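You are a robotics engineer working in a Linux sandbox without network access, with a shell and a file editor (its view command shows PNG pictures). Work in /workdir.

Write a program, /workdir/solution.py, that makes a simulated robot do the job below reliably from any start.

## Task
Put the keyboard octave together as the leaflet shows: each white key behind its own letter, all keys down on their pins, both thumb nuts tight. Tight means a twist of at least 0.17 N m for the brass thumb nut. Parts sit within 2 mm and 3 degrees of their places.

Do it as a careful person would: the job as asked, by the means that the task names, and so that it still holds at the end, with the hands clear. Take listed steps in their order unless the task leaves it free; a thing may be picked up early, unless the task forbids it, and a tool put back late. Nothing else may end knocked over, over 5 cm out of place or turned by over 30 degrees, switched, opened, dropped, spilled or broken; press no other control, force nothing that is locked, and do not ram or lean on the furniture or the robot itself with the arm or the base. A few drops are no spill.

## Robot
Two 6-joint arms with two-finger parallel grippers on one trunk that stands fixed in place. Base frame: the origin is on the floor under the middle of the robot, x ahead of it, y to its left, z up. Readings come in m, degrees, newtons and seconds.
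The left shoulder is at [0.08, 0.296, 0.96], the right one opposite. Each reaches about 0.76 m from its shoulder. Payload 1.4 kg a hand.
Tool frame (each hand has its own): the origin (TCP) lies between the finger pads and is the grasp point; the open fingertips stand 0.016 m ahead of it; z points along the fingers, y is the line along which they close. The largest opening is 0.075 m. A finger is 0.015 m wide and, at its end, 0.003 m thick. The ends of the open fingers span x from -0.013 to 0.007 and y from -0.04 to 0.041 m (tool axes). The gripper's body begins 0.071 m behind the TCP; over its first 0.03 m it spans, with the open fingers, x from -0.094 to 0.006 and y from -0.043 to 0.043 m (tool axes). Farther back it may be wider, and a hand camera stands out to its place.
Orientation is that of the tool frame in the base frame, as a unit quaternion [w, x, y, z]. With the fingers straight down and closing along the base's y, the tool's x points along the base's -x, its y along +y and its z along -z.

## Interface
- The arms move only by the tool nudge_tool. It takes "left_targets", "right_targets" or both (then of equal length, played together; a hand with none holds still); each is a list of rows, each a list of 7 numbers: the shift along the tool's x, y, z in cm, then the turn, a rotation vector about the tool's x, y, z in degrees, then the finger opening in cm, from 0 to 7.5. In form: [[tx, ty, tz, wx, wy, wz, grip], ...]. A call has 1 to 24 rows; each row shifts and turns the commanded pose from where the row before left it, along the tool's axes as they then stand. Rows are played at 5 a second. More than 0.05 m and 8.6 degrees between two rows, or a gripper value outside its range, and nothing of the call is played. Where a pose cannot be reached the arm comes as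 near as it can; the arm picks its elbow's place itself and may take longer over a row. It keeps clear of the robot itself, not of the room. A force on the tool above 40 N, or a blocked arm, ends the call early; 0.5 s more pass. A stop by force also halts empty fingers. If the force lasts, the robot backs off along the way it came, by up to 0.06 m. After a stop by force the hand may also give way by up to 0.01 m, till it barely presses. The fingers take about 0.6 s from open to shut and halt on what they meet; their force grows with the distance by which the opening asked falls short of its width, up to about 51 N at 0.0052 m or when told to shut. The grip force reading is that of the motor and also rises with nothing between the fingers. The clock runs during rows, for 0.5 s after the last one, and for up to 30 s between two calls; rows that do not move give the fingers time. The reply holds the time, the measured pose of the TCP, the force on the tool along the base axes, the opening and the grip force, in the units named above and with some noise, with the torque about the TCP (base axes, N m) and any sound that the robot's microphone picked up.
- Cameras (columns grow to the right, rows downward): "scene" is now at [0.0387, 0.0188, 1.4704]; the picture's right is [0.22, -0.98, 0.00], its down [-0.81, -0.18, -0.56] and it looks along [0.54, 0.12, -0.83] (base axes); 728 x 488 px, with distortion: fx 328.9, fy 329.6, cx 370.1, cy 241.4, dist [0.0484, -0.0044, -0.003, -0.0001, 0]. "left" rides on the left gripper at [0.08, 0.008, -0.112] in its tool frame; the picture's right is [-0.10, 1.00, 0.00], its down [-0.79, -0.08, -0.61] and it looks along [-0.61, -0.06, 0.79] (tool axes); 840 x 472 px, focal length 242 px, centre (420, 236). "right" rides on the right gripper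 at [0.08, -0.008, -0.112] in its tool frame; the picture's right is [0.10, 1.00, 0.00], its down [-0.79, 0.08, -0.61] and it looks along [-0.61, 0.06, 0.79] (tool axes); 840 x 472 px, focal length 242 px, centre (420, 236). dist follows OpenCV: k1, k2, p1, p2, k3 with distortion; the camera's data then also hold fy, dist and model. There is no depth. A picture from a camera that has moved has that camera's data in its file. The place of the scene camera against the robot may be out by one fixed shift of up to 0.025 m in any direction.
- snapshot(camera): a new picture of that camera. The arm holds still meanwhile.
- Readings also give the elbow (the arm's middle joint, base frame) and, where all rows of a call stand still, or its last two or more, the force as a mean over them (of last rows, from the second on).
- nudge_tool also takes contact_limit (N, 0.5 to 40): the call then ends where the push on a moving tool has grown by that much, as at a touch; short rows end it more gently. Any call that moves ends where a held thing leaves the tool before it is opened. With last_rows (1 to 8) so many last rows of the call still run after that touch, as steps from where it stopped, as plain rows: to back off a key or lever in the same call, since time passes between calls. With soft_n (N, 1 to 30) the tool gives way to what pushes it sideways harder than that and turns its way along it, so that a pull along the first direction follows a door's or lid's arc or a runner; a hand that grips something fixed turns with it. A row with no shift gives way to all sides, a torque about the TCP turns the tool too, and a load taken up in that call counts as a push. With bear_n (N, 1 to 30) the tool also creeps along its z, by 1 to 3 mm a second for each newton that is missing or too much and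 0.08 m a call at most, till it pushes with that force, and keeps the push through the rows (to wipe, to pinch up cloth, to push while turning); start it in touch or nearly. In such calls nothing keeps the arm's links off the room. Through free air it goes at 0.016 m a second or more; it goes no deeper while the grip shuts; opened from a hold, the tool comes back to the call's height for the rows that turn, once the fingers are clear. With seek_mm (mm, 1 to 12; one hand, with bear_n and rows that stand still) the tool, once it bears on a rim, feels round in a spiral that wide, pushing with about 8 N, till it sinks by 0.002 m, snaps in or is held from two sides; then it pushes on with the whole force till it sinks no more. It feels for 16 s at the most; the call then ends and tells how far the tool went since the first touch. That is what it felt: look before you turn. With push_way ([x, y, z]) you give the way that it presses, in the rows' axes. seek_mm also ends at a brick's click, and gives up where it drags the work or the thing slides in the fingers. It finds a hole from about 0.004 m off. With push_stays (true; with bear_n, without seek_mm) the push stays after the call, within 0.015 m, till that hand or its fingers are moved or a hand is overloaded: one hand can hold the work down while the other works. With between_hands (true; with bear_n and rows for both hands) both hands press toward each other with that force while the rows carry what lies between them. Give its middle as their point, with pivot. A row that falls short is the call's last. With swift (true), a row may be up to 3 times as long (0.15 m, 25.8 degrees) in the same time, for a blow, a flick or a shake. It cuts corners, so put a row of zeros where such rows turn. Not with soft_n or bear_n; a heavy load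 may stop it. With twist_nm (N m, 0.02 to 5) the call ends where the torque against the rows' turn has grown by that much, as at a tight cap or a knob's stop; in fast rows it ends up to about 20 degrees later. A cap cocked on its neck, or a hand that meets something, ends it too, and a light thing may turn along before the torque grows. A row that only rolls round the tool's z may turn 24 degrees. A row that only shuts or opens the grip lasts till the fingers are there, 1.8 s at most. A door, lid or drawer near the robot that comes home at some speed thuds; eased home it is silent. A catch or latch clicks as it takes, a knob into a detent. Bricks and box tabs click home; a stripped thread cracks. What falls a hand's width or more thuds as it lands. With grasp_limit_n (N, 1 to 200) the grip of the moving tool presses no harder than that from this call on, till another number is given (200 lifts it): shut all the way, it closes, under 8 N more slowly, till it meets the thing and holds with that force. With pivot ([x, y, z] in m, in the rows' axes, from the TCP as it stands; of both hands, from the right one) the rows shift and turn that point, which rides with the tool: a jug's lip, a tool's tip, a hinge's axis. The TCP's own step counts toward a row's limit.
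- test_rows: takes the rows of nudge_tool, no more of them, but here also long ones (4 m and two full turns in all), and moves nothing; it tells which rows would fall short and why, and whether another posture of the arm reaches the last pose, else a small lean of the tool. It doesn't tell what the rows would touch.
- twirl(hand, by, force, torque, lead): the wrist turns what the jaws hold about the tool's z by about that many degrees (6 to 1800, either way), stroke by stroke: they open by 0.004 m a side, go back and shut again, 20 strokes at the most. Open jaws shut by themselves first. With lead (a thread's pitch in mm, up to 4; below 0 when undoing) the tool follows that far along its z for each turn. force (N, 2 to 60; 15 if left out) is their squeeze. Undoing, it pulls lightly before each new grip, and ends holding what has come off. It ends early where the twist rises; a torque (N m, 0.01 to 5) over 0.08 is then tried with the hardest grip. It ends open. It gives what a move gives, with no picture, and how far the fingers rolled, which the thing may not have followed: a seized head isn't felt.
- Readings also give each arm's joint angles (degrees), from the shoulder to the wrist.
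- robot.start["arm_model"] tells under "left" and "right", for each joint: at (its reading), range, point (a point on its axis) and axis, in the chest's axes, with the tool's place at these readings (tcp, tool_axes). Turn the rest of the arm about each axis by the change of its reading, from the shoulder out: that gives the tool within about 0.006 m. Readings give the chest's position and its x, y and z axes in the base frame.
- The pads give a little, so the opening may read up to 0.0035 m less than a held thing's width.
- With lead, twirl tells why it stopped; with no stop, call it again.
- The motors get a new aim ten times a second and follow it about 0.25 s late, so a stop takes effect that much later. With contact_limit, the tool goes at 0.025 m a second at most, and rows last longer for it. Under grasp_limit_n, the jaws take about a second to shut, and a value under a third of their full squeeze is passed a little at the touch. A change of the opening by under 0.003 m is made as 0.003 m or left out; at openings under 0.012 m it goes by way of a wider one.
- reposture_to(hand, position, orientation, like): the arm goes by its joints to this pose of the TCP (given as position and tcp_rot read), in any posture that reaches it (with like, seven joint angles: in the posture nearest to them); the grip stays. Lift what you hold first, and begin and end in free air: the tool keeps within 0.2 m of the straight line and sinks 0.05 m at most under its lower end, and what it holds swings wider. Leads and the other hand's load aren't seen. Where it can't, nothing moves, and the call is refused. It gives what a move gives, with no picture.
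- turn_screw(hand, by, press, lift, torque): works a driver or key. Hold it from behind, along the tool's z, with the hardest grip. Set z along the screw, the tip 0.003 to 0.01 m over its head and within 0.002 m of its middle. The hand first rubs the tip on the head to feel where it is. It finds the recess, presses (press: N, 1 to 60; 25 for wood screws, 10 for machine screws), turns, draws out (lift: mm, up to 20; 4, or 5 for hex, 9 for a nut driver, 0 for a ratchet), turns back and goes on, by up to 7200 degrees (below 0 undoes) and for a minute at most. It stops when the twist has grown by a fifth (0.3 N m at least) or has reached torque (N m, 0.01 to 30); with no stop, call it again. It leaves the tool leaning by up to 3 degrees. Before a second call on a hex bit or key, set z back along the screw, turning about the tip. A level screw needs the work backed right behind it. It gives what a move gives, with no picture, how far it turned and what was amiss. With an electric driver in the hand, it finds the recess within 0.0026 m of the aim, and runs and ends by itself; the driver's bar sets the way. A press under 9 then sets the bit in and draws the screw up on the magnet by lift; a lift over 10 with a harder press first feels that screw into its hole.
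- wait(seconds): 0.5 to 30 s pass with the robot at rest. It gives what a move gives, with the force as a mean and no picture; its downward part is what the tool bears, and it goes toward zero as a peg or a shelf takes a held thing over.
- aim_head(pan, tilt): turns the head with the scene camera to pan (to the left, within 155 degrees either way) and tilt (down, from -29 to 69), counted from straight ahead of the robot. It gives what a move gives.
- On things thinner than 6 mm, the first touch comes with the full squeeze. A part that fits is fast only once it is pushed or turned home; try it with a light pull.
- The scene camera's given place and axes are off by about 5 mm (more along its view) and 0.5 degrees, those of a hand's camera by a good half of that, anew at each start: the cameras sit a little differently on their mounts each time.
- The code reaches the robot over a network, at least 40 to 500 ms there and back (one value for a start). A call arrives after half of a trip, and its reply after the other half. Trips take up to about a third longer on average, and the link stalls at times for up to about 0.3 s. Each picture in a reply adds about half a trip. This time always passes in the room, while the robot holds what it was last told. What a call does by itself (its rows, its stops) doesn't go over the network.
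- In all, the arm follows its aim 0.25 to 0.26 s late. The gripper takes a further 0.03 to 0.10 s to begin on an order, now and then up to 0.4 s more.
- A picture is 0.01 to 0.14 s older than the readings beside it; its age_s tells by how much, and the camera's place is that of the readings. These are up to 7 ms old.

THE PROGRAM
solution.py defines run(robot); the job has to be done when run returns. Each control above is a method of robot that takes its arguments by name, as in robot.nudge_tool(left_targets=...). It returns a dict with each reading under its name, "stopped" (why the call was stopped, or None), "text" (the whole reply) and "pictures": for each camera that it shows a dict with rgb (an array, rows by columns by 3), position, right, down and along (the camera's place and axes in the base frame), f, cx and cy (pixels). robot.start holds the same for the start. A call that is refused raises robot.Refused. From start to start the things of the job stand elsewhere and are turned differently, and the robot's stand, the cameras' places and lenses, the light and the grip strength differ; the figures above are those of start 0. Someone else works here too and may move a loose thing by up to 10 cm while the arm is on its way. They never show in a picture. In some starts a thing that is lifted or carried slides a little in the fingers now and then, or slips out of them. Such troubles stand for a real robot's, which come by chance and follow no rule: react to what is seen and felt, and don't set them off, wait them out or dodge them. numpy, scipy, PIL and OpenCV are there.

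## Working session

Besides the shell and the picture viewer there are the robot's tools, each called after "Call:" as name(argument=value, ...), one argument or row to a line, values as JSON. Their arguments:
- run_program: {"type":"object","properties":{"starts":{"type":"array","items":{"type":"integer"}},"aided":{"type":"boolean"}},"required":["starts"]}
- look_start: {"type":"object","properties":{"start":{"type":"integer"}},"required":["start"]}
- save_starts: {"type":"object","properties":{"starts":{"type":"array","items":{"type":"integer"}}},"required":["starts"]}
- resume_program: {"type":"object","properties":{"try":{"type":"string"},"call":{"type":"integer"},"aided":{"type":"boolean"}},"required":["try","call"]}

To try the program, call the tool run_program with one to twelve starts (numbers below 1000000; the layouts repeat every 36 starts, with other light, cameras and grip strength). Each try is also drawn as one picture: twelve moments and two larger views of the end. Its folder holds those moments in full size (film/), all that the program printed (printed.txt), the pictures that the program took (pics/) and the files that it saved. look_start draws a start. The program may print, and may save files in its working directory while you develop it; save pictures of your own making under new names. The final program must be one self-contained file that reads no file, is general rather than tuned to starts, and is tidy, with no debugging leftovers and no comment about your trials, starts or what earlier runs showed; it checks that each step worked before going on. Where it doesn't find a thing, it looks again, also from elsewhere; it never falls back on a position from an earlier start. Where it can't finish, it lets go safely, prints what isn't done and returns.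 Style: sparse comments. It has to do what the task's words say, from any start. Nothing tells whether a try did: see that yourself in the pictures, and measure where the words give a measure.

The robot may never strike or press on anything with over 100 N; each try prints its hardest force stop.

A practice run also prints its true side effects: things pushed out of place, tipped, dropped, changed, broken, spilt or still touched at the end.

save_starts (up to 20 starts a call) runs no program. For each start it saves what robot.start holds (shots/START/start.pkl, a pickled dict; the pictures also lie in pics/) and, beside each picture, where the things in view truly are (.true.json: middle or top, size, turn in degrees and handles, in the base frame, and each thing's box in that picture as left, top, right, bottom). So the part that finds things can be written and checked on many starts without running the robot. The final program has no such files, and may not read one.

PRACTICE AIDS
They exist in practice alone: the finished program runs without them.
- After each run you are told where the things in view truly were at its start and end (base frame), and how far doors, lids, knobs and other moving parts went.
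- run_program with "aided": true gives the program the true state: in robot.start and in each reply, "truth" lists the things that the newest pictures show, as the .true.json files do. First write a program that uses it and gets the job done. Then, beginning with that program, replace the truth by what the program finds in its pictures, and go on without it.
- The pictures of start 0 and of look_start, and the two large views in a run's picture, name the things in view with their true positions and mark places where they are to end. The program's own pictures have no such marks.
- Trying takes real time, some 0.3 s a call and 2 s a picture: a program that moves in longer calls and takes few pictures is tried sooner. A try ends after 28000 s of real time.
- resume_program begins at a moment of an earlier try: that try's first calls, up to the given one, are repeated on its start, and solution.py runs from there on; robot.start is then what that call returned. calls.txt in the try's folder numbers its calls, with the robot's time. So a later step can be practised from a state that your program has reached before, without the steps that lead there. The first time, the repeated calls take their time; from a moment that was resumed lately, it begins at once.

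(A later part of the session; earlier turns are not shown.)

```bash
cd /workdir && cat src/c_vis.py src/d_kin.py
```

```text
# ---------------------------------------------------------------- fitting shapes to pictures

GLARE = -0.17  # pixels by which an edge seems to lie toward its dark side
ROUGHNESS = 0.3  # mm by which a shape may be out for each pixel that an edge may be out


class Node:
    """A pose, in the world or on a parent. Where it has a spread, a fit may move it about its prior."""

    def __init__(self, local, shape=None, parent=None, sigma=None, margin=0.0, weight=1.0):
        self.local, self.shape, self.parent, self.sigma = local.copy(), shape, parent, sigma
        self.prior, self.margin, self.weight = local.copy(), margin, weight
        self.cov, self.seen, self.score = None, 0, 0.0

    @property
    def world(self):
        return self.local if self.parent is None else self.parent.world @ self.local

    def chain(self):
        return [self] + ([] if self.parent is None else self.parent.chain())


class View:
    """A picture with the node of its camera."""

    def __init__(self, picture, camera):
        self.camera, self.rgb, self.glare = camera, np.asarray(picture["rgb"]), GLARE
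        self.focal = np.array([picture["f"], picture.get("fy", picture["f"])], float)
        self.centre = np.array([picture["cx"], picture["cy"]], float) - 0.5
        self.dist = np.array(picture.get("dist", [0] * 5), float)
        self.size = np.array(self.rgb.shape[1::-1])
        self.image = cv2.GaussianBlur(self.rgb.astype(np.float32), (0, 0), 0.6)

    def project(self, points):
        """Pixels of points that are given in the camera's axes."""
        xy = points[..., :2] / np.maximum(points[..., 2:], 1.0)
        if self.dist.any():
            k1, k2, p1, p2, k3 = self.dist
            x, y = np.clip(xy[..., 0], -2, 2), np.clip(xy[..., 1], -2, 2)
            r = x * x + y * y
            gain = 1 + r * (k1 + r * (k2 + r * k3))
            xy = np.stack([x * gain + 2 * p1 * x * y + p2 * (r + 2 * x * x),
                           y * gain + p1 * (r + 2 * y * y) + 2 * p2 * x * y], -1)
        return xy * self.focal + self.centre

    def pixels(self, points):
        return self.project(apply(inv(self.camera.world), points))

    def landing(self, points, moves):
        """Columns and rows of world points after each of these moves."""
        moves = (inv(self.camera.world) @ moves).astype(np.float32)
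        points = points.astype(np.float32) @ moves[:, :3, :3].transpose(0, 2, 1) + moves[:, None, :3, 3]
        uv = np.clip(np.round(self.project(points)).astype(int), 0, self.size - 1)
        return uv[..., 0], uv[..., 1]

    def inside(self, uv, border=4):
        return ((uv >= border) & (uv <= self.size - 1 - border)).all(-1)

    def colours(self, uv):
        flat = uv.reshape(-1, uv.shape[-2], 2).astype(np.float32) if uv.ndim > 2 else uv[None].astype(np.float32)
        out = [cv2.remap(self.image, flat[i:i + 30000], None, cv2.INTER_CUBIC, borderMode=cv2.BORDER_REPLICATE)
               for i in range(0, len(flat), 30000)]
        return np.concatenate(out).reshape(uv.shape[:-1] + (3,))

    def shows(self, points, screens):
        local = apply(inv(self.camera.world), points)
        return (local[:, 2] > 20) & self.inside(self.project(local)) & self.clear(points, screens)

    def tints(self, table, screens=()):
        """Lightness, red over green and green over blue, as logarithms against the colour at these table points."""
        base = np.median(self.colours(self.pixels(table[self.shows(table, screens)])), axis=0)
        mix = np.array([[1 / 3, 1 / 3, 1 / 3], [1, -1, 0], [0, 1, -1]], np.float32)
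        return np.log((np.maximum(self.image, 0) + 6) / (base + 6)) @ mix.T

    def clear(self, points, bodies, own=None):
        """Which of these world points no body hides."""
        eye, free = self.camera.world[:3, 3], np.ones(len(points), bool)
        for body in bodies:
            back = inv(body.world)
            margin = body.margin if body.margin and body is not own else -0.08
            free[free] = ~body.shape.hides(apply(back, eye), apply(back, points[free]), margin)
        return free


class Edges:
    """The edge points of some bodies that a view shows."""

    def __init__(self, view, bodies, screens=()):
        self.view, self.bodies = view, bodies
        eye, parts = view.camera.world[:3, 3], []
        for index, body in enumerate(bodies):
            points, tangents, lines = body.shape.edges(apply(inv(body.world), eye))
            world = apply(body.world, points)
            local = apply(inv(view.camera.world), world)
            keep = (local[:, 2] > 20) & view.inside(view.project(local)) & (world[:, 2] > TABLE - 15)
            keep[keep] = view.clear(world[keep], list(bodies) + list(screens), body)
            parts.append((points[keep], tangents[keep], lines[keep] + 10000 * index, np.nonzero(keep)[0]))
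        self.points, self.tangents, self.lines, self.index = (np.concatenate(p) for p in zip(*parts))
        self.owner = self.lines // 10000
        self.place()
        self.room = np.full(len(self.uv), 99.0)
        if len(self.uv) > 1:
            i, j = cKDTree(self.uv).query_pairs(9.0, output_type="ndarray").T
            gap = self.uv[j] - self.uv[i]
            across = np.abs((gap * self.normal[i]).sum(1))
            rival = (self.lines[i] != self.lines[j]) & (np.abs((self.normal[i] * self.normal[j]).sum(1)) > 0.85)
            rival &= (across > 0.4) & ((gap ** 2).sum(1) - across ** 2 < 16)
            for side in (i, j):
                np.minimum.at(self.room, side[rival], across[rival])

    def place(self):
        self.world, tangents = np.empty_like(self.points), np.empty_like(self.points)
        for index, body in enumerate(self.bodies):
            mine = self.owner == index
            self.world[mine] = apply(body.world, self.points[mine])
            tangents[mine] = self.tangents[mine] @ body.world[:3, :3].T
        self.uv = self.view.pixels(self.world)
        along = self.view.pixels(self.world + tangents) - self.uv
        self.density = np.clip(np.linalg.norm(along, axis=1) * 0.8, 0.1, 1.0)
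        self.normal = unit(along)[:, ::-1] * [-1, 1]
        self.noise = np.hypot(0.9, ROUGHNESS * self.view.focal[0] / apply(inv(self.view.camera.world), self.world)[:, 2])

    def profiles(self, reach):
        """Colour change across each edge, at half-pixel steps and pooled with its neighbours on the line."""
        steps = np.arange(-reach - 1.0, reach + 1.01, 0.5)
        across = self.uv[:, None] + steps[:, None] * self.normal[:, None]
        along = self.normal[:, None, ::-1] * [1, -1]
        colour = sum(self.view.colours(across + s * along) for s in (-1.0, 0.0, 1.0)) / 3
        slope = (colour[:, 2:] - colour[:, :-2]) * (160 / (colour[:, 1:-1].mean(2, keepdims=True) + 60)) ** 0.5
        linked = ((np.diff(self.lines) == 0) & (np.diff(self.index) == 1))[:, None, None]
        pooled, count = slope.copy(), np.ones((len(slope), 1, 1))
        pooled[1:] += 0.6 * linked * slope[:-1]
        pooled[:-1] += 0.6 * linked * slope[1:]
        count[1:] += 0.6 * linked
        count[:-1] += 0.6 * linked
        self.light = (pooled / count).mean(2)
        return steps[1:-1], np.linalg.norm(pooled / count, axis=2)

    def search(self, reach):
        """Finds the picture's edge near each point."""
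        if not len(self.uv):
            self.target, self.trust, self.polarity, self.strength = self.uv, np.zeros(0), np.zeros(0), np.zeros(0)
            return
        steps, slope = self.profiles(reach)
        peak = (slope[:, 1:-1] >= slope[:, :-2]) & (slope[:, 1:-1] > slope[:, 2:])
        width = np.minimum(0.7 * reach, np.maximum(0.45 * self.room, 0.35 * reach))[:, None]
        merit = peak * np.sqrt(slope[:, 1:-1]) * np.exp(-0.5 * (steps[1:-1] / width) ** 2)
        best, rows = merit.argmax(1) + 1, np.arange(len(slope))
        before, top, after = (slope[rows, best + k] for k in (-1, 0, 1))
        offset = steps[best] + 0.25 * np.clip((before - after) / np.minimum(before - 2 * top + after, -1e-6), -1, 1)
        self.strength = top * (merit.max(1) > 0)
        self.polarity = np.clip(self.light[rows, best] / 25, -1, 1)
        self.target = self.uv + offset[:, None] * self.normal
        self.trust = self.strength ** 2 / (self.strength ** 2 + 64) * self.density
        self.trust *= np.clip((self.room - 1.5) / 2.5, 0.05, 1) * np.array([b.weight for b in self.bodies])[self.owner]

    def misses(self):
        return ((self.target - self.uv) * self.normal).sum(1) - self.view.glare * self.polarity

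    def jacobian(self, free):
        gradient = np.stack([((self.view.pixels(self.world + 0.1 * e) - self.uv) * self.normal).sum(1) * 10
                             for e in np.eye(3)], 1)
        out = np.zeros((len(self.uv), 6 * len(free)))
        for k, node in enumerate(free):
            sign = np.array([node in b.chain() for b in self.bodies], float)[self.owner]
            sign -= node in self.view.camera.chain()
            if sign.any():
                t = node.world
                g = gradient @ t[:3, :3]
                out[:, 6 * k:6 * k + 6] = sign[:, None] * np.c_[g, np.cross(apply(inv(t), self.world), g)]
        return out


def fit(scenes, reaches=(5, 3, 2, 1.5)):
    """Moves the free nodes till the edges match. Scenes are (view, bodies, screens)."""
    free = []
    for view, bodies, _ in scenes:
        for node in view.camera.chain() + [n for b in bodies for n in b.chain()]:
            if node.sigma is not None and node not in free:
                free.append(node)
    views = [scene[0] for scene in scenes]
    stiffness = np.concatenate([n.sigma for n in free] + [np.full(len(views), 0.1)]) ** -2.0
    for reach in reaches:
        sets = [Edges(*scene) for scene in scenes]
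        for edges in sets:
            edges.search(reach)
        for width in (0.8 * reach, 0.5 * reach, 0.3 * reach):
            normal = np.diag(stiffness)
            pull = -stiffness * np.concatenate([twist(inv(n.prior) @ n.local) for n in free]
                                               + [[view.glare - GLARE for view in views]])
            for edges, own in zip(sets, np.eye(len(sets))):
                miss, jac = edges.misses(), np.c_[edges.jacobian(free), np.outer(edges.polarity, own)]
                weight = edges.trust / edges.noise ** 2 / (1 + (miss / width / edges.noise) ** 2) ** 2
                normal = normal + jac.T @ (jac * weight[:, None])
                pull = pull + jac.T @ (weight * miss)
            steps = np.linalg.solve(normal, pull)
            for node, step in zip(free, steps[:-len(views)].reshape(-1, 6)):
                node.local = node.local @ untwist(step)
            for edges, step in zip(sets, steps[-len(views):]):
                edges.view.glare += step
                edges.place()
    cov = np.linalg.inv(normal)
    for k, node in enumerate(free):
        node.cov = cov[6 * k:6 * k + 6, 6 * k:6 * k + 6]
    for body in {b for edges in sets for b in edges.bodies}:
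        body.seen = body.score = 0.0
    for edges in sets:
        count = edges.density * np.clip((edges.room - 1.5) / 2.5, 0.05, 1)
        match = count * (np.abs(edges.misses()) < 0.9 * edges.noise) * np.clip((edges.strength - 2) / 5, 0, 1)
        for index, body in enumerate(edges.bodies):
            body.seen += count[edges.owner == index].sum()
            body.score += match[edges.owner == index].sum()
    for body in {b for edges in sets for b in edges.bodies}:
        body.score /= max(body.seen, 1.0)
    return sets


def slope_maps(view, blur):
    """Edge strength of the picture for eight directions."""
    image = cv2.GaussianBlur(np.sqrt(view.image + 8), (0, 0), 0.6)
    gx, gy = cv2.Sobel(image, -1, 1, 0) / 8, cv2.Sobel(image, -1, 0, 1) / 8
    xx, xy, yy = (gx * gx).sum(2), (gx * gy).sum(2), (gy * gy).sum(2)
    maps = []
    for a in np.arange(8) * np.pi / 8:
        power = np.cos(a) ** 2 * xx + 2 * np.cos(a) * np.sin(a) * xy + np.sin(a) ** 2 * yy
        share = power / (xx + yy + 1e-6)
        maps.append(cv2.GaussianBlur((power / (power + 0.12) * share ** 2).astype(np.float32), (0, 0), blur))
    return np.stack(maps)


def merits(maps, edges, moves):
    """How well the edge points would lie on the picture's edges after each of these moves in the world."""
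    lines = np.unique(edges.lines, return_inverse=True)[1]
    weight = edges.density * np.clip((edges.room - 1.0) / 2.5, 0.2, 1)
    weight = weight / np.sqrt(np.bincount(lines, edges.density)[lines] + 2)
    way = np.round(np.arctan2(edges.normal[:, 1], edges.normal[:, 0]) / (np.pi / 8)).astype(int) % 8
    u, v = edges.view.landing(edges.world, moves)
    return maps[way, v, u] @ weight / max(weight.sum(), 1e-6)


def moves_about(centre, steps):
    """Moves in the world, from rows of shifts (mm) and turns (degrees) in the axes of the pose centre."""
    moves = np.tile(EYE, (len(steps), 1, 1))
    moves[:, :3, 3], moves[:, :3, :3] = steps[:, :3], Rotation.from_rotvec(steps[:, 3:], degrees=True).as_matrix()
    return centre @ moves @ inv(centre)


def grid(*spans):
    """All combinations of (reach, step) along six axes."""
    axes = [np.arange(-(reach // step), reach // step + 1) * step if reach else [0.0] for reach, step in spans]
    return np.stack(np.meshgrid(*axes), -1).reshape(-1, 6)


def peaks(steps, values, gap, count):
    """The best rows of steps that differ by gap somewhere."""
    out, values = [], values.copy()
    while len(out) < count and values.max() > -np.inf:
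        out.append(values.argmax())
        values[(np.abs(steps - steps[out[-1]]) < gap).all(1)] = -np.inf
    return out


# ---------------------------------------------------------------- arms

JOINTS = [0, 1, 3, 4, 5, 6]
STRETCHED = 18.0


def grip_axes(yaw=0.0, tilt=0.0):
    """Fingers down, leaning forward by tilt, with the camera behind them."""
    return turn(z=yaw) @ turn(y=180.0 - tilt)


def read_pose(position, quaternion):
    return pose(np.array(position) * 1000, Rotation.from_quat(np.roll(quaternion, -1)).as_matrix())


def camera_pose(picture):
    axes = Rotation.from_matrix(np.array([picture["right"], picture["down"], picture["along"]]).T)
    return pose(np.array(picture["position"]) * 1000, axes.as_matrix())


class Chain:
    """The kinematics of one arm. Joint angles are in degrees."""

    def __init__(self, model, chest):
        self.at, self.range = np.array(model["at"])[JOINTS], np.array(model["range"])[JOINTS]
        self.points = apply(chest, np.array(model["point"])[JOINTS] * 1000)
        self.axes = unit(np.array(model["axis"], float)[JOINTS]) @ chest[:3, :3].T
        self.tool = chest @ pose(np.array(model["tcp"]) * 1000,
                                 Rotation.from_matrix(np.array(model["tool_axes"]).T).as_matrix())
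        self.points[4] += self.axes[4] * ((self.points[5] - self.points[4]) @ self.axes[4])

    def links(self, q):
        """The tool's pose, with the point and the axis of each joint."""
        t, points, axes = np.eye(4), np.empty((6, 3)), np.empty((6, 3))
        for i, angle in enumerate(np.radians(q - self.at)):
            points[i], axes[i] = t[:3, :3] @ self.points[i] + t[:3, 3], t[:3, :3] @ self.axes[i]
            r = rot(self.axes[i] * angle)
            t = t @ pose(self.points[i] - r @ self.points[i], r)
        return t @ self.tool, points, axes

    def forward(self, q):
        return self.links(q)[0]

    def rates(self, q, point=None):
        """Shift of a point on the tool and turn of the tool, both per degree of each joint."""
        t, points, axes = self.links(q)
        arms = (t[:3, 3] if point is None else point) - points
        return np.vstack([np.cross(axes, arms).T, axes.T]) * np.pi / 180

    def guess(self, goals):
        """Joint angles for many poses in closed form, with the elbow up. They are nan out of reach."""
        home, base = self.points, self.points[0]
        way = (goals @ np.r_[apply(inv(self.tool), home[4]), 1])[:, :3] - base
        radial, home_radial = unit(way * [1, 1, 0]), unit((home[4] - base) * [1, 1, 0])
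        flat = lambda v, r: (v * r).sum(-1) + 1j * v[..., 2]
        about = lambda i, angles: Rotation.from_rotvec(np.outer(np.nan_to_num(angles), self.axes[i])).as_matrix()
        upper, fore = flat(home[2] - home[1], home_radial), flat(home[3] - home[2], home_radial)
        pitch = np.exp(1j * np.angle(flat(goals[:, :3, 2], radial) / flat(self.tool[:3, 2], home_radial)))
        span = flat(way, radial) - flat(home[1] - base, home_radial) - flat(home[4] - home[3], home_radial) * pitch
        cosine = (abs(span) ** 2 + abs(upper) ** 2 - abs(fore) ** 2) / (2 * abs(span) * abs(upper))
        lifted = span / abs(span) * abs(upper) * np.exp(1j * np.arccos(np.clip(cosine, -1, 1)))
        q = np.zeros((len(goals), 6))
        q[:, 0] = np.arctan2(np.cross(home_radial, radial) @ self.axes[0], radial @ home_radial)
        q[:, 1:4] = -np.diff(np.angle([1 + 0 * span, lifted / upper, (span - lifted) / fore, pitch]), axis=0).T
        left = (about(0, q[:, 0]) @ about(1, q[:, 1:4].sum(1))).transpose(0, 2, 1) @ goals[:, :3, :3]
        for i, column in ((4, 2), (5, 0)):
            have, want = np.cross(self.axes[i], self.tool[:3, column]), np.cross(self.axes[i], left[:, :, column])
            q[:, i] = np.arctan2(np.cross(have, want) @ self.axes[i], want @ have)
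            left = about(i, -q[:, i]) @ left
        q = np.degrees(q) + self.at
        q[:, 3::2] = wrap(q[:, 3::2])
        return np.where(np.abs(cosine[:, None]) < 1, q, np.nan)

    def solve(self, goal, start=None):
        """Joint angles for a pose, or None."""
        q = self.guess(goal[None])[0] if start is None else np.array(start, float)
        for _ in range(0 if np.isnan(q[0]) else 25):
            t = self.forward(q)
            miss = np.r_[goal[:3, 3] - t[:3, 3], cv2.Rodrigues(goal[:3, :3] @ t[:3, :3].T)[0][:, 0] * 200]
            if np.abs(miss).max() < 0.005:
                return q
            jac = self.rates(q) * np.array([1, 1, 1, 200, 200, 200])[:, None]
            step = np.linalg.solve(jac.T @ jac + 1e-3 * np.eye(6), jac.T @ miss)
            q = q + step * min(1.0, 20 / np.abs(step).max())
        return None

    def slack(self, q):
        """Degrees that are left to the nearest end of a joint's range, or to the stretched elbow."""
        return np.nan_to_num(np.minimum(np.minimum(q - self.range[:, 0], self.range[:, 1] - q).min(-1),
                                        (q[..., 2] - STRETCHED) / 1.5), nan=-1.0)
```

```bash
cd /workdir && cat src/e_arm.py src/f_see.py
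```

```text
MOUNTS = {"left": (79.79, 7.67, -110.8, -28.44, -31.38, 91.77), "right": (80.11, -7.82, -110.6, -30.57, -27.71, 81.12)}
FRICTION = np.array([0.4, 1.5, 1.0, 1.1, 0.85, 0.75])  # degrees by which a moving joint trails its aim
CHOICES = [np.nonzero([n >> i & 1 for i in range(6)])[0] for n in range(1, 64)]


class Stopped(Trouble):
    """The robot ended a move early."""


def between(a, b, share):
    return a @ untwist(twist(inv(a) @ b) * share)


def paces(a, b, pace, ease):
    """Shares of the way between two poses, one for each row."""
    step = inv(a) @ b
    count = int(max(np.linalg.norm(step[:3, 3]), 4.5 * angle_of(step)) / pace) + 1
    return np.r_[np.arange(1.0, count), count - np.array([0.45, 0.12, 0.0] if ease else [0.0])] / count


class Arm:
    """One arm with the model of its errors. Its poses are true ones, in the world that the cameras see."""

    def __init__(self, robot, name):
        start = robot.start
        self.robot, self.name = robot, name
        chest = pose(np.array(start["chest position"]) * 1000, np.array(start["chest axes"]).T)
        self.chain = Chain(start["arm_model"][name], chest)
        self.mount = untwist(np.r_[MOUNTS[name][:3], np.radians(MOUNTS[name][3:])])
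        self.offsets, self.base, self.fix = np.zeros(6), EYE, EYE
        self.read(start)
        self.aim, self.grip, self.load = self.q.copy(), 75.0, np.zeros(6)
        self.lags = np.c_[np.zeros(6), FRICTION, np.zeros(6)]
        self.doubt = np.array([np.diag([0.5, 0.3, 0.3 * (0 < i < 4)]) ** 2 for i in range(6)])
        self.stick = np.full((6, 2), 0.25)

    def read(self, reply):
        name = self.name
        q = np.array(reply[name + "_joint angles"])[JOINTS]
        read = read_pose(reply[name + "_position"], reply[name + "_tcp_rot"])
        tool, points, _ = self.chain.links(q)
        weights = np.r_[np.full(3, 1 / 0.05), np.full(3, 1 / np.radians(0.05))]
        miss = np.r_[read[:3, 3] - tool[:3, 3], rotvec(read[:3, :3] @ tool[:3, :3].T)] * weights
        jac = self.chain.rates(q) * weights[:, None]
        self.q = q + np.linalg.solve(jac.T @ jac + np.eye(6) / 0.035 ** 2, jac.T @ miss)
        self.opening, self.reply = reply[name + "_opening"] * 1000, reply
        self.force, self.moment = np.array(reply[name + "_force"]), np.array(reply[name + "_moment"])

    def model(self, q):
        return self.fix @ self.base @ self.chain.forward(q + self.offsets)

    @property
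    def pose(self):
        return self.model(self.q)

    def joints(self, goal, slack=4.0):
        """The joint readings at which the tool has this pose, or None if it is out of easy reach."""
        q = self.chain.solve(inv(self.fix @ self.base) @ goal)
        if q is None:
            return None
        return q - self.offsets if self.chain.slack(q - self.offsets) > slack else None

    def slack(self, goals):
        return self.chain.slack(self.chain.guess(inv(self.fix @ self.base) @ goals) - self.offsets)

    def rates(self, point):
        back = self.fix @ self.base
        rates = self.chain.rates(self.q + self.offsets, apply(inv(back), point))
        return np.vstack([back[:3, :3] @ rates[:3], back[:3, :3] @ rates[3:]])

    def features(self, q, way):
        reach = np.linalg.norm((self.chain.forward(q)[:3, 3] - self.chain.points[0])[:2])
        return np.c_[np.ones(6), way * np.ones(6), np.full(6, (reach - 400) / 100)]

    def lead(self, q, way=0.0):
        """The aim that brings the joints to q against gravity and friction, coming this way."""
        return q + self.load + (self.lags * self.features(q, way)).sum(1)

    def call(self, control, **arguments):
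        reply = getattr(self.robot, control)(**arguments)
        self.read(reply)
        return reply

    def rows(self, start, end):
        step = twist(inv(self.chain.forward(start)) @ self.chain.forward(end))
        count = int(max(np.linalg.norm(step[:3]) / 49, np.degrees(np.linalg.norm(step[3:])) / 8.5)) + 1
        if count == 1:
            return [[*step[:3] / 10, *np.degrees(step[3:]), self.grip / 10]]
        stops = np.linspace(start, end, count + 1)
        return [row for a, b in zip(stops, stops[1:]) for row in self.rows(a, b)]

    def play(self, aims, **options):
        rows = np.array([row for a, b in zip([self.aim, *aims], aims) for row in self.rows(a, b)])
        for part in np.array_split(rows, (len(rows) + 23) // 24):
            reply = self.call("nudge_tool", **{self.name + "_targets": part.tolist()}, **options)
            if reply["stopped"] or "out of reach" in reply["text"]:
                self.resume()
                raise Stopped(f"the {self.name} arm stopped ({reply['stopped'] or 'out of reach'})")
        self.aim = aims[-1]

    def resume(self):
        """Makes the aim known again after the robot has changed it."""
        self.load = np.zeros(6)
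        self.aim = self.lead(self.q)
        t = self.chain.forward(self.aim)
        self.call("reposture_to", hand=self.name, position=(t[:3, 3] / 1000).tolist(),
                  orientation=np.roll(Rotation.from_matrix(t[:3, :3]).as_quat(), 1).tolist(),
                  like=self.reply[self.name + "_joint angles"])

    def squeeze(self, opening, force=None):
        self.grip = float(np.clip(opening, 0, 75))
        self.play([self.aim] * 3, **({} if force is None else {"grasp_limit_n": force}))

    def follow(self, path, learn=True, **options):
        """Leads the joints through these readings, and learns how far they trail."""
        way, last, aims = np.zeros(6), self.q, []
        for q in path:
            way, last = np.clip(way + (q - last) / 0.3, -1, 1), q
            aims.append(self.lead(q, way))
        self.play(aims + aims[-1:] + [self.lead(last)], **options)
        for i, x in enumerate(self.features(last, way)):
            if learn and abs(way[i]) == 1:
                gain = self.doubt[i] @ x / (x @ self.doubt[i] @ x + 0.3 ** 2)
                self.lags[i] += gain * np.clip(last[i] - self.q[i], -1.5, 1.5)
                self.doubt[i] += np.diag([0.06, 0.02, 0.0]) ** 2 - np.outer(gain, x @ self.doubt[i])

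    def path(self, goals, pace):
        out, here = [], self.pose
        for goal in goals:
            out += [self.joints(between(here, goal, share), 1.0) for share in paces(here, goal, pace, goal is goals[-1])]
            here = goal
        if any(q is None for q in out):
            raise Trouble(f"the {self.name} arm can't reach along its way")
        return out

    def move(self, *goals, pace=30.0, **options):
        """Goes through these poses along straight lines."""
        self.follow(self.path(goals, pace), **options)

    def swing(self, *stops, pace=34.0):
        """Goes through these joint readings, easing into each."""
        path = [self.q]
        for q in stops:
            first = path[-1]
            path += [first + (q - first) * share for share in paces(self.model(first), self.model(q), pace, True)]
        self.follow(path[1:])

    def haul(self, goal, pace=8.0):
        """Goes to a pose against a load, and then lets the joints go slack."""
        path = self.path([goal], pace)
        for q in path + path[-1:]:
            self.follow([q], learn=False)
            self.load = np.clip(self.load + 0.6 * (q - self.q), -9, 9)
        self.relax()

    def relax(self):
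        self.load = np.zeros(6)
        self.play([self.lead(self.q)] * 2)

    def arc(self, point):
        """How a point of the tool moves for each degree of the shoulder."""
        return self.rates(apply(self.pose, point))[:3, 1]

    def dip(self, point, floor):
        """Brings a point of the tool to a height with the shoulder alone, so that it keeps to a known arc."""
        q = self.q.copy()
        for _ in range(3):
            q[1] += (floor - apply(self.pose, point)[2]) / self.arc(point)[2]
            self.follow(np.linspace(self.q, q, 5)[1:], learn=False)
            if apply(self.pose, point)[2] < floor + 1.0:
                return True
        return False

    def lower(self, goal, point, spare=1.0, push=9.0):
        """Goes down to a pose, and aims deeper by up to push while a point of the tool stays above it."""
        extra = 0.0
        while True:
            self.move(shift(z=-extra) @ goal, pace=5.0, learn=False)
            short = (apply(self.pose, point) - apply(goal, point))[2]
            if short < spare or extra >= push:
                return short < spare
            extra = min(extra + max(short, 2.0), push)

    def step(self, change):
        """Moves joints by small angles, with a short pulse of their aims that breaks the friction."""
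        way, before = np.sign(change), self.q
        side = (np.arange(6), (way > 0).astype(int))
        pulse = self.lead(before, way) + way * (self.stick[side] + np.minimum(np.abs(change) / 0.55, 1.0 + np.abs(change)))
        self.play([self.lead(before)] * int(np.abs(self.lead(before) - self.aim).max() > 0.3) + [pulse, self.lead(before + change)])
        moved = (self.q - before) * way
        short = np.where(moved < 0.03, np.minimum(np.abs(change), 0.2) + 0.1, np.abs(change) - moved)
        self.stick[side] = np.clip(self.stick[side] + np.abs(way) * np.clip(short, -0.35, 0.35), -0.6, 1.3)

    def miss(self, goal, point, scale, glide=False):
        """How far a point of the tool is from its goal in units of scale, and what the joints do about it.

        With glide, the level part is what will be left after a dip."""
        here, weights = self.pose, np.diag(1 / np.r_[scale[:3], np.radians(scale[3:])])
        miss = np.r_[apply(goal, point) - apply(here, point), rotvec(goal[:3, :3] @ here[:3, :3].T)]
        rates = self.rates(apply(here, point))
        if glide:
            weights[:2, 2] = -np.diag(weights)[:2] * rates[:2, 1] / rates[2, 1]
        return weights @ miss, weights @ rates

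    def correct(self, miss, jac):
        """One step against a miss, with those joints that promise the least error."""
        noise, options = (jac ** 2).sum(0), []
        for chosen in CHOICES:
            part, change = jac[:, chosen], np.zeros(6)
            change[chosen] = np.linalg.solve(part.T @ part + np.diag(noise[chosen]) * 0.02, part.T @ miss)
            cost = ((miss - jac @ change) ** 2).sum() + noise[chosen] @ (0.05 ** 2 + (0.15 * change[chosen]) ** 2)
            options.append((cost, change))
        change = min(options, key=lambda option: option[0])[1]
        self.step(change * min(1.0, 1.5 / np.abs(change).max()))

    def settle(self, goal, point, scale, glide=False, tries=12):
        """Steps till a point of the tool is within scale (mm and degrees, world axes) of its goal."""
        for _ in range(tries):
            miss, jac = self.miss(goal, point, scale, glide)
            if np.abs(miss).max() < 1:
                break
            self.correct(miss, jac)
        self.stick = 0.25 + 0.8 * (self.stick - 0.25)

    def look(self, sigma=(2.0, 0.4)):
        """A picture of the hand camera, the node of the tool and the node of the hand that hides things."""
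        tool = Node(self.pose, sigma=spread(*sigma))
        picture = self.robot.snapshot(camera=self.name)["pictures"][self.name]
        return View(picture, Node(self.mount, parent=tool)), tool, Node(EYE, hand_shape(self.opening), tool, margin=1.5)


# ---------------------------------------------------------------- finding things with the hand cameras

def plane(x0, x1, y0, y1, z, step):
    x, y = np.meshgrid(np.arange(x0, x1 + 0.01, step), np.arange(y0, y1 + 0.01, step))
    return np.c_[x.ravel(), y.ravel(), np.full(x.size, z)]


def feltness(tints):
    return np.clip((tints[..., 1] - tints[..., 2] - 0.25) / 0.3, 0, 1)


FELT_SPOTS = np.vstack([plane(x, x, -75, 75, FELT, 15) for x in (-52, -41, -2, 6, 55, 65, 76)])
BARE_SPOTS = np.vstack([plane(x, x, -90, 90, BOARD, 15) for x in (-64, -28, -16, 20, 40, 90)]
                       + [plane(-50, 80, y, y, BOARD, 10) for y in (-90, 90)])


def find_hand(view, tool, frame, screens, sigma):
    """Places the tool's node by the bare frame, from a guess that may be out by several sigma (mm, degrees)."""
    random, centre = np.random.default_rng(0), pose(tool.world[:3, 3])
    felt = feltness(view.tints(apply(frame.world, plane(-200, 100, -350, 350, 0, 15)), screens))
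    spots = [apply(frame.world, s) for s in (FELT_SPOTS, BARE_SPOTS)]
    spots = [s[view.shows(s, screens)] for s in spots]
    edges, scale = Edges(view, [frame], screens), np.repeat(sigma, 3) * [1, 1, 0.6, 1, 1, 1]
    steps = random.normal(size=(6000, 6))
    for blur, jump in ((6, 0.5), (4, 0.4), (3, 0.3), (2, 0.2), (1.5, 0.12), (1.2, 0.08), (1.0, 0)):
        moves, soft = moves_about(centre, steps * scale), cv2.GaussianBlur(felt, (0, 0), blur)
        inside, outside = (soft[view.landing(s, moves)[::-1]].mean(1) for s in spots)
        value = inside - outside - 0.004 * (steps ** 2).sum(1)
        if blur < 3:
            value += merits(slope_maps(view, blur), edges, moves)
        if jump:
            best = steps[np.argsort(-value)[:100]]
            steps = np.repeat(best, 20, 0) + random.multivariate_normal(
                np.zeros(6), 0.3 * np.cov(best.T) + np.eye(6) * (jump / 3) ** 2, 2000)
    found = []
    for i in peaks(steps, value, 0.3, 4):
        tool.local = inv(moves[i]) @ tool.prior
        fit([(view, [frame], screens)], (5, 3, 2, 1.5))
        found.append((frame.score, tool.local))
    frame.score, tool.local = max(found, key=lambda item: item[0])


def find(view, body, others, screens, spans, tries=3):
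    """Searches round the body's pose, as far as spans says along its axes, and fits it there."""
    start, steps = body.local, grid(*spans)
    edges = Edges(view, [body], list(others) + list(screens))
    body.score = body.seen = 0.0
    if len(edges.uv) < 12:
        return
    centre = body.world @ shift(*np.vstack(body.shape.corners).mean(0) * [1, 1, 0])
    moves = moves_about(centre, steps)
    maps, reach = slope_maps(view, 1.2), np.maximum([span[0] for span in spans], 1e-6)
    value = np.concatenate([merits(maps, edges, moves[i:i + 2000]) for i in range(0, len(moves), 2000)])
    value -= 0.01 * ((steps / reach) ** 2).sum(1)
    world, found = body.world, []
    for i in peaks(steps, value, np.array([2.6 * span[1] for span in spans]) + 1e-6, tries):
        if value[i] < value.max() - 0.1:
            break
        body.local = body.prior = start @ inv(world) @ moves[i] @ world
        fit([(view, [body], list(others) + list(screens))], (3, 2, 1.5))
        found.append((body.score + 0.5 * value[i], body.score, body.seen, body.local))
    _, body.score, body.seen, body.local = max(found, key=lambda item: item[0])


def fit_mount(arm, shots):
    """Finds how the camera sits on the hand from pictures of the fingers. Shots are (view, opening)."""
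    tool = Node(shift(z=2 * TABLE))
    camera = Node(arm.mount, parent=tool, sigma=np.r_[2.0, 2.0, 3.0, np.radians([0.4] * 3)])
    scenes, cameras = [], [view.camera for view, _ in shots]
    for view, opening in shots:
        view.camera = camera
        scenes.append((view, [Node(shift(y=side * opening / 2), finger_shape(side), tool) for side in (1, -1)], []))
    steps = grid((5, 1), (5, 1), (8, 1), (0, 0), (0, 0), (0, 0))
    moves = moves_about(tool.world, steps)
    value = sum(merits(slope_maps(scene[0], 1.0), Edges(*scene), moves) for scene in scenes)
    camera.local = shift(*-steps[value.argmax(), :3]) @ camera.local
    fit(scenes, (3, 2, 1.5))
    arm.mount = camera.local
    for (view, _), own in zip(shots, cameras):
        view.camera, own.local = own, arm.mount


def fit_arm(arm, sights):
    """Sets the arm's errors from joint readings and the tool nodes that go with them. It tells how many agree."""
    scale = np.r_[np.full(6, 3.0), 18, 18, 10, np.radians([0.5, 0.5, 0.7])]
    middle, arm.fix = shift(450, 0, 800), EYE
    weights = [np.linalg.inv(np.linalg.cholesky(4 * tool.cov + np.diag(spread(0.7, 0.2) ** 2))) for _, tool in sights]

    def misses(x):
        arm.offsets, arm.base = x[:6] * scale[:6], middle @ untwist(x[6:] * scale[6:]) @ inv(middle)
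        return np.concatenate([w @ twist(inv(arm.model(q)) @ tool.local) for w, (q, tool) in zip(weights, sights)])

    x = np.zeros(12)
    for k in range(7):
        miss = misses(x)
        jac = np.stack([(misses(x + 0.01 * e) - miss) * 100 for e in np.eye(12)], 1)
        weight = np.repeat(1 / (1 + (miss.reshape(-1, 6) ** 2).sum(1) / 12 * (k > 1)), 6)
        x -= np.linalg.solve(jac.T @ (jac * weight[:, None]) + np.eye(12), jac.T @ (weight * miss) + x)
    return (np.abs(misses(x)).reshape(-1, 6).max(1) < 4).sum()
```

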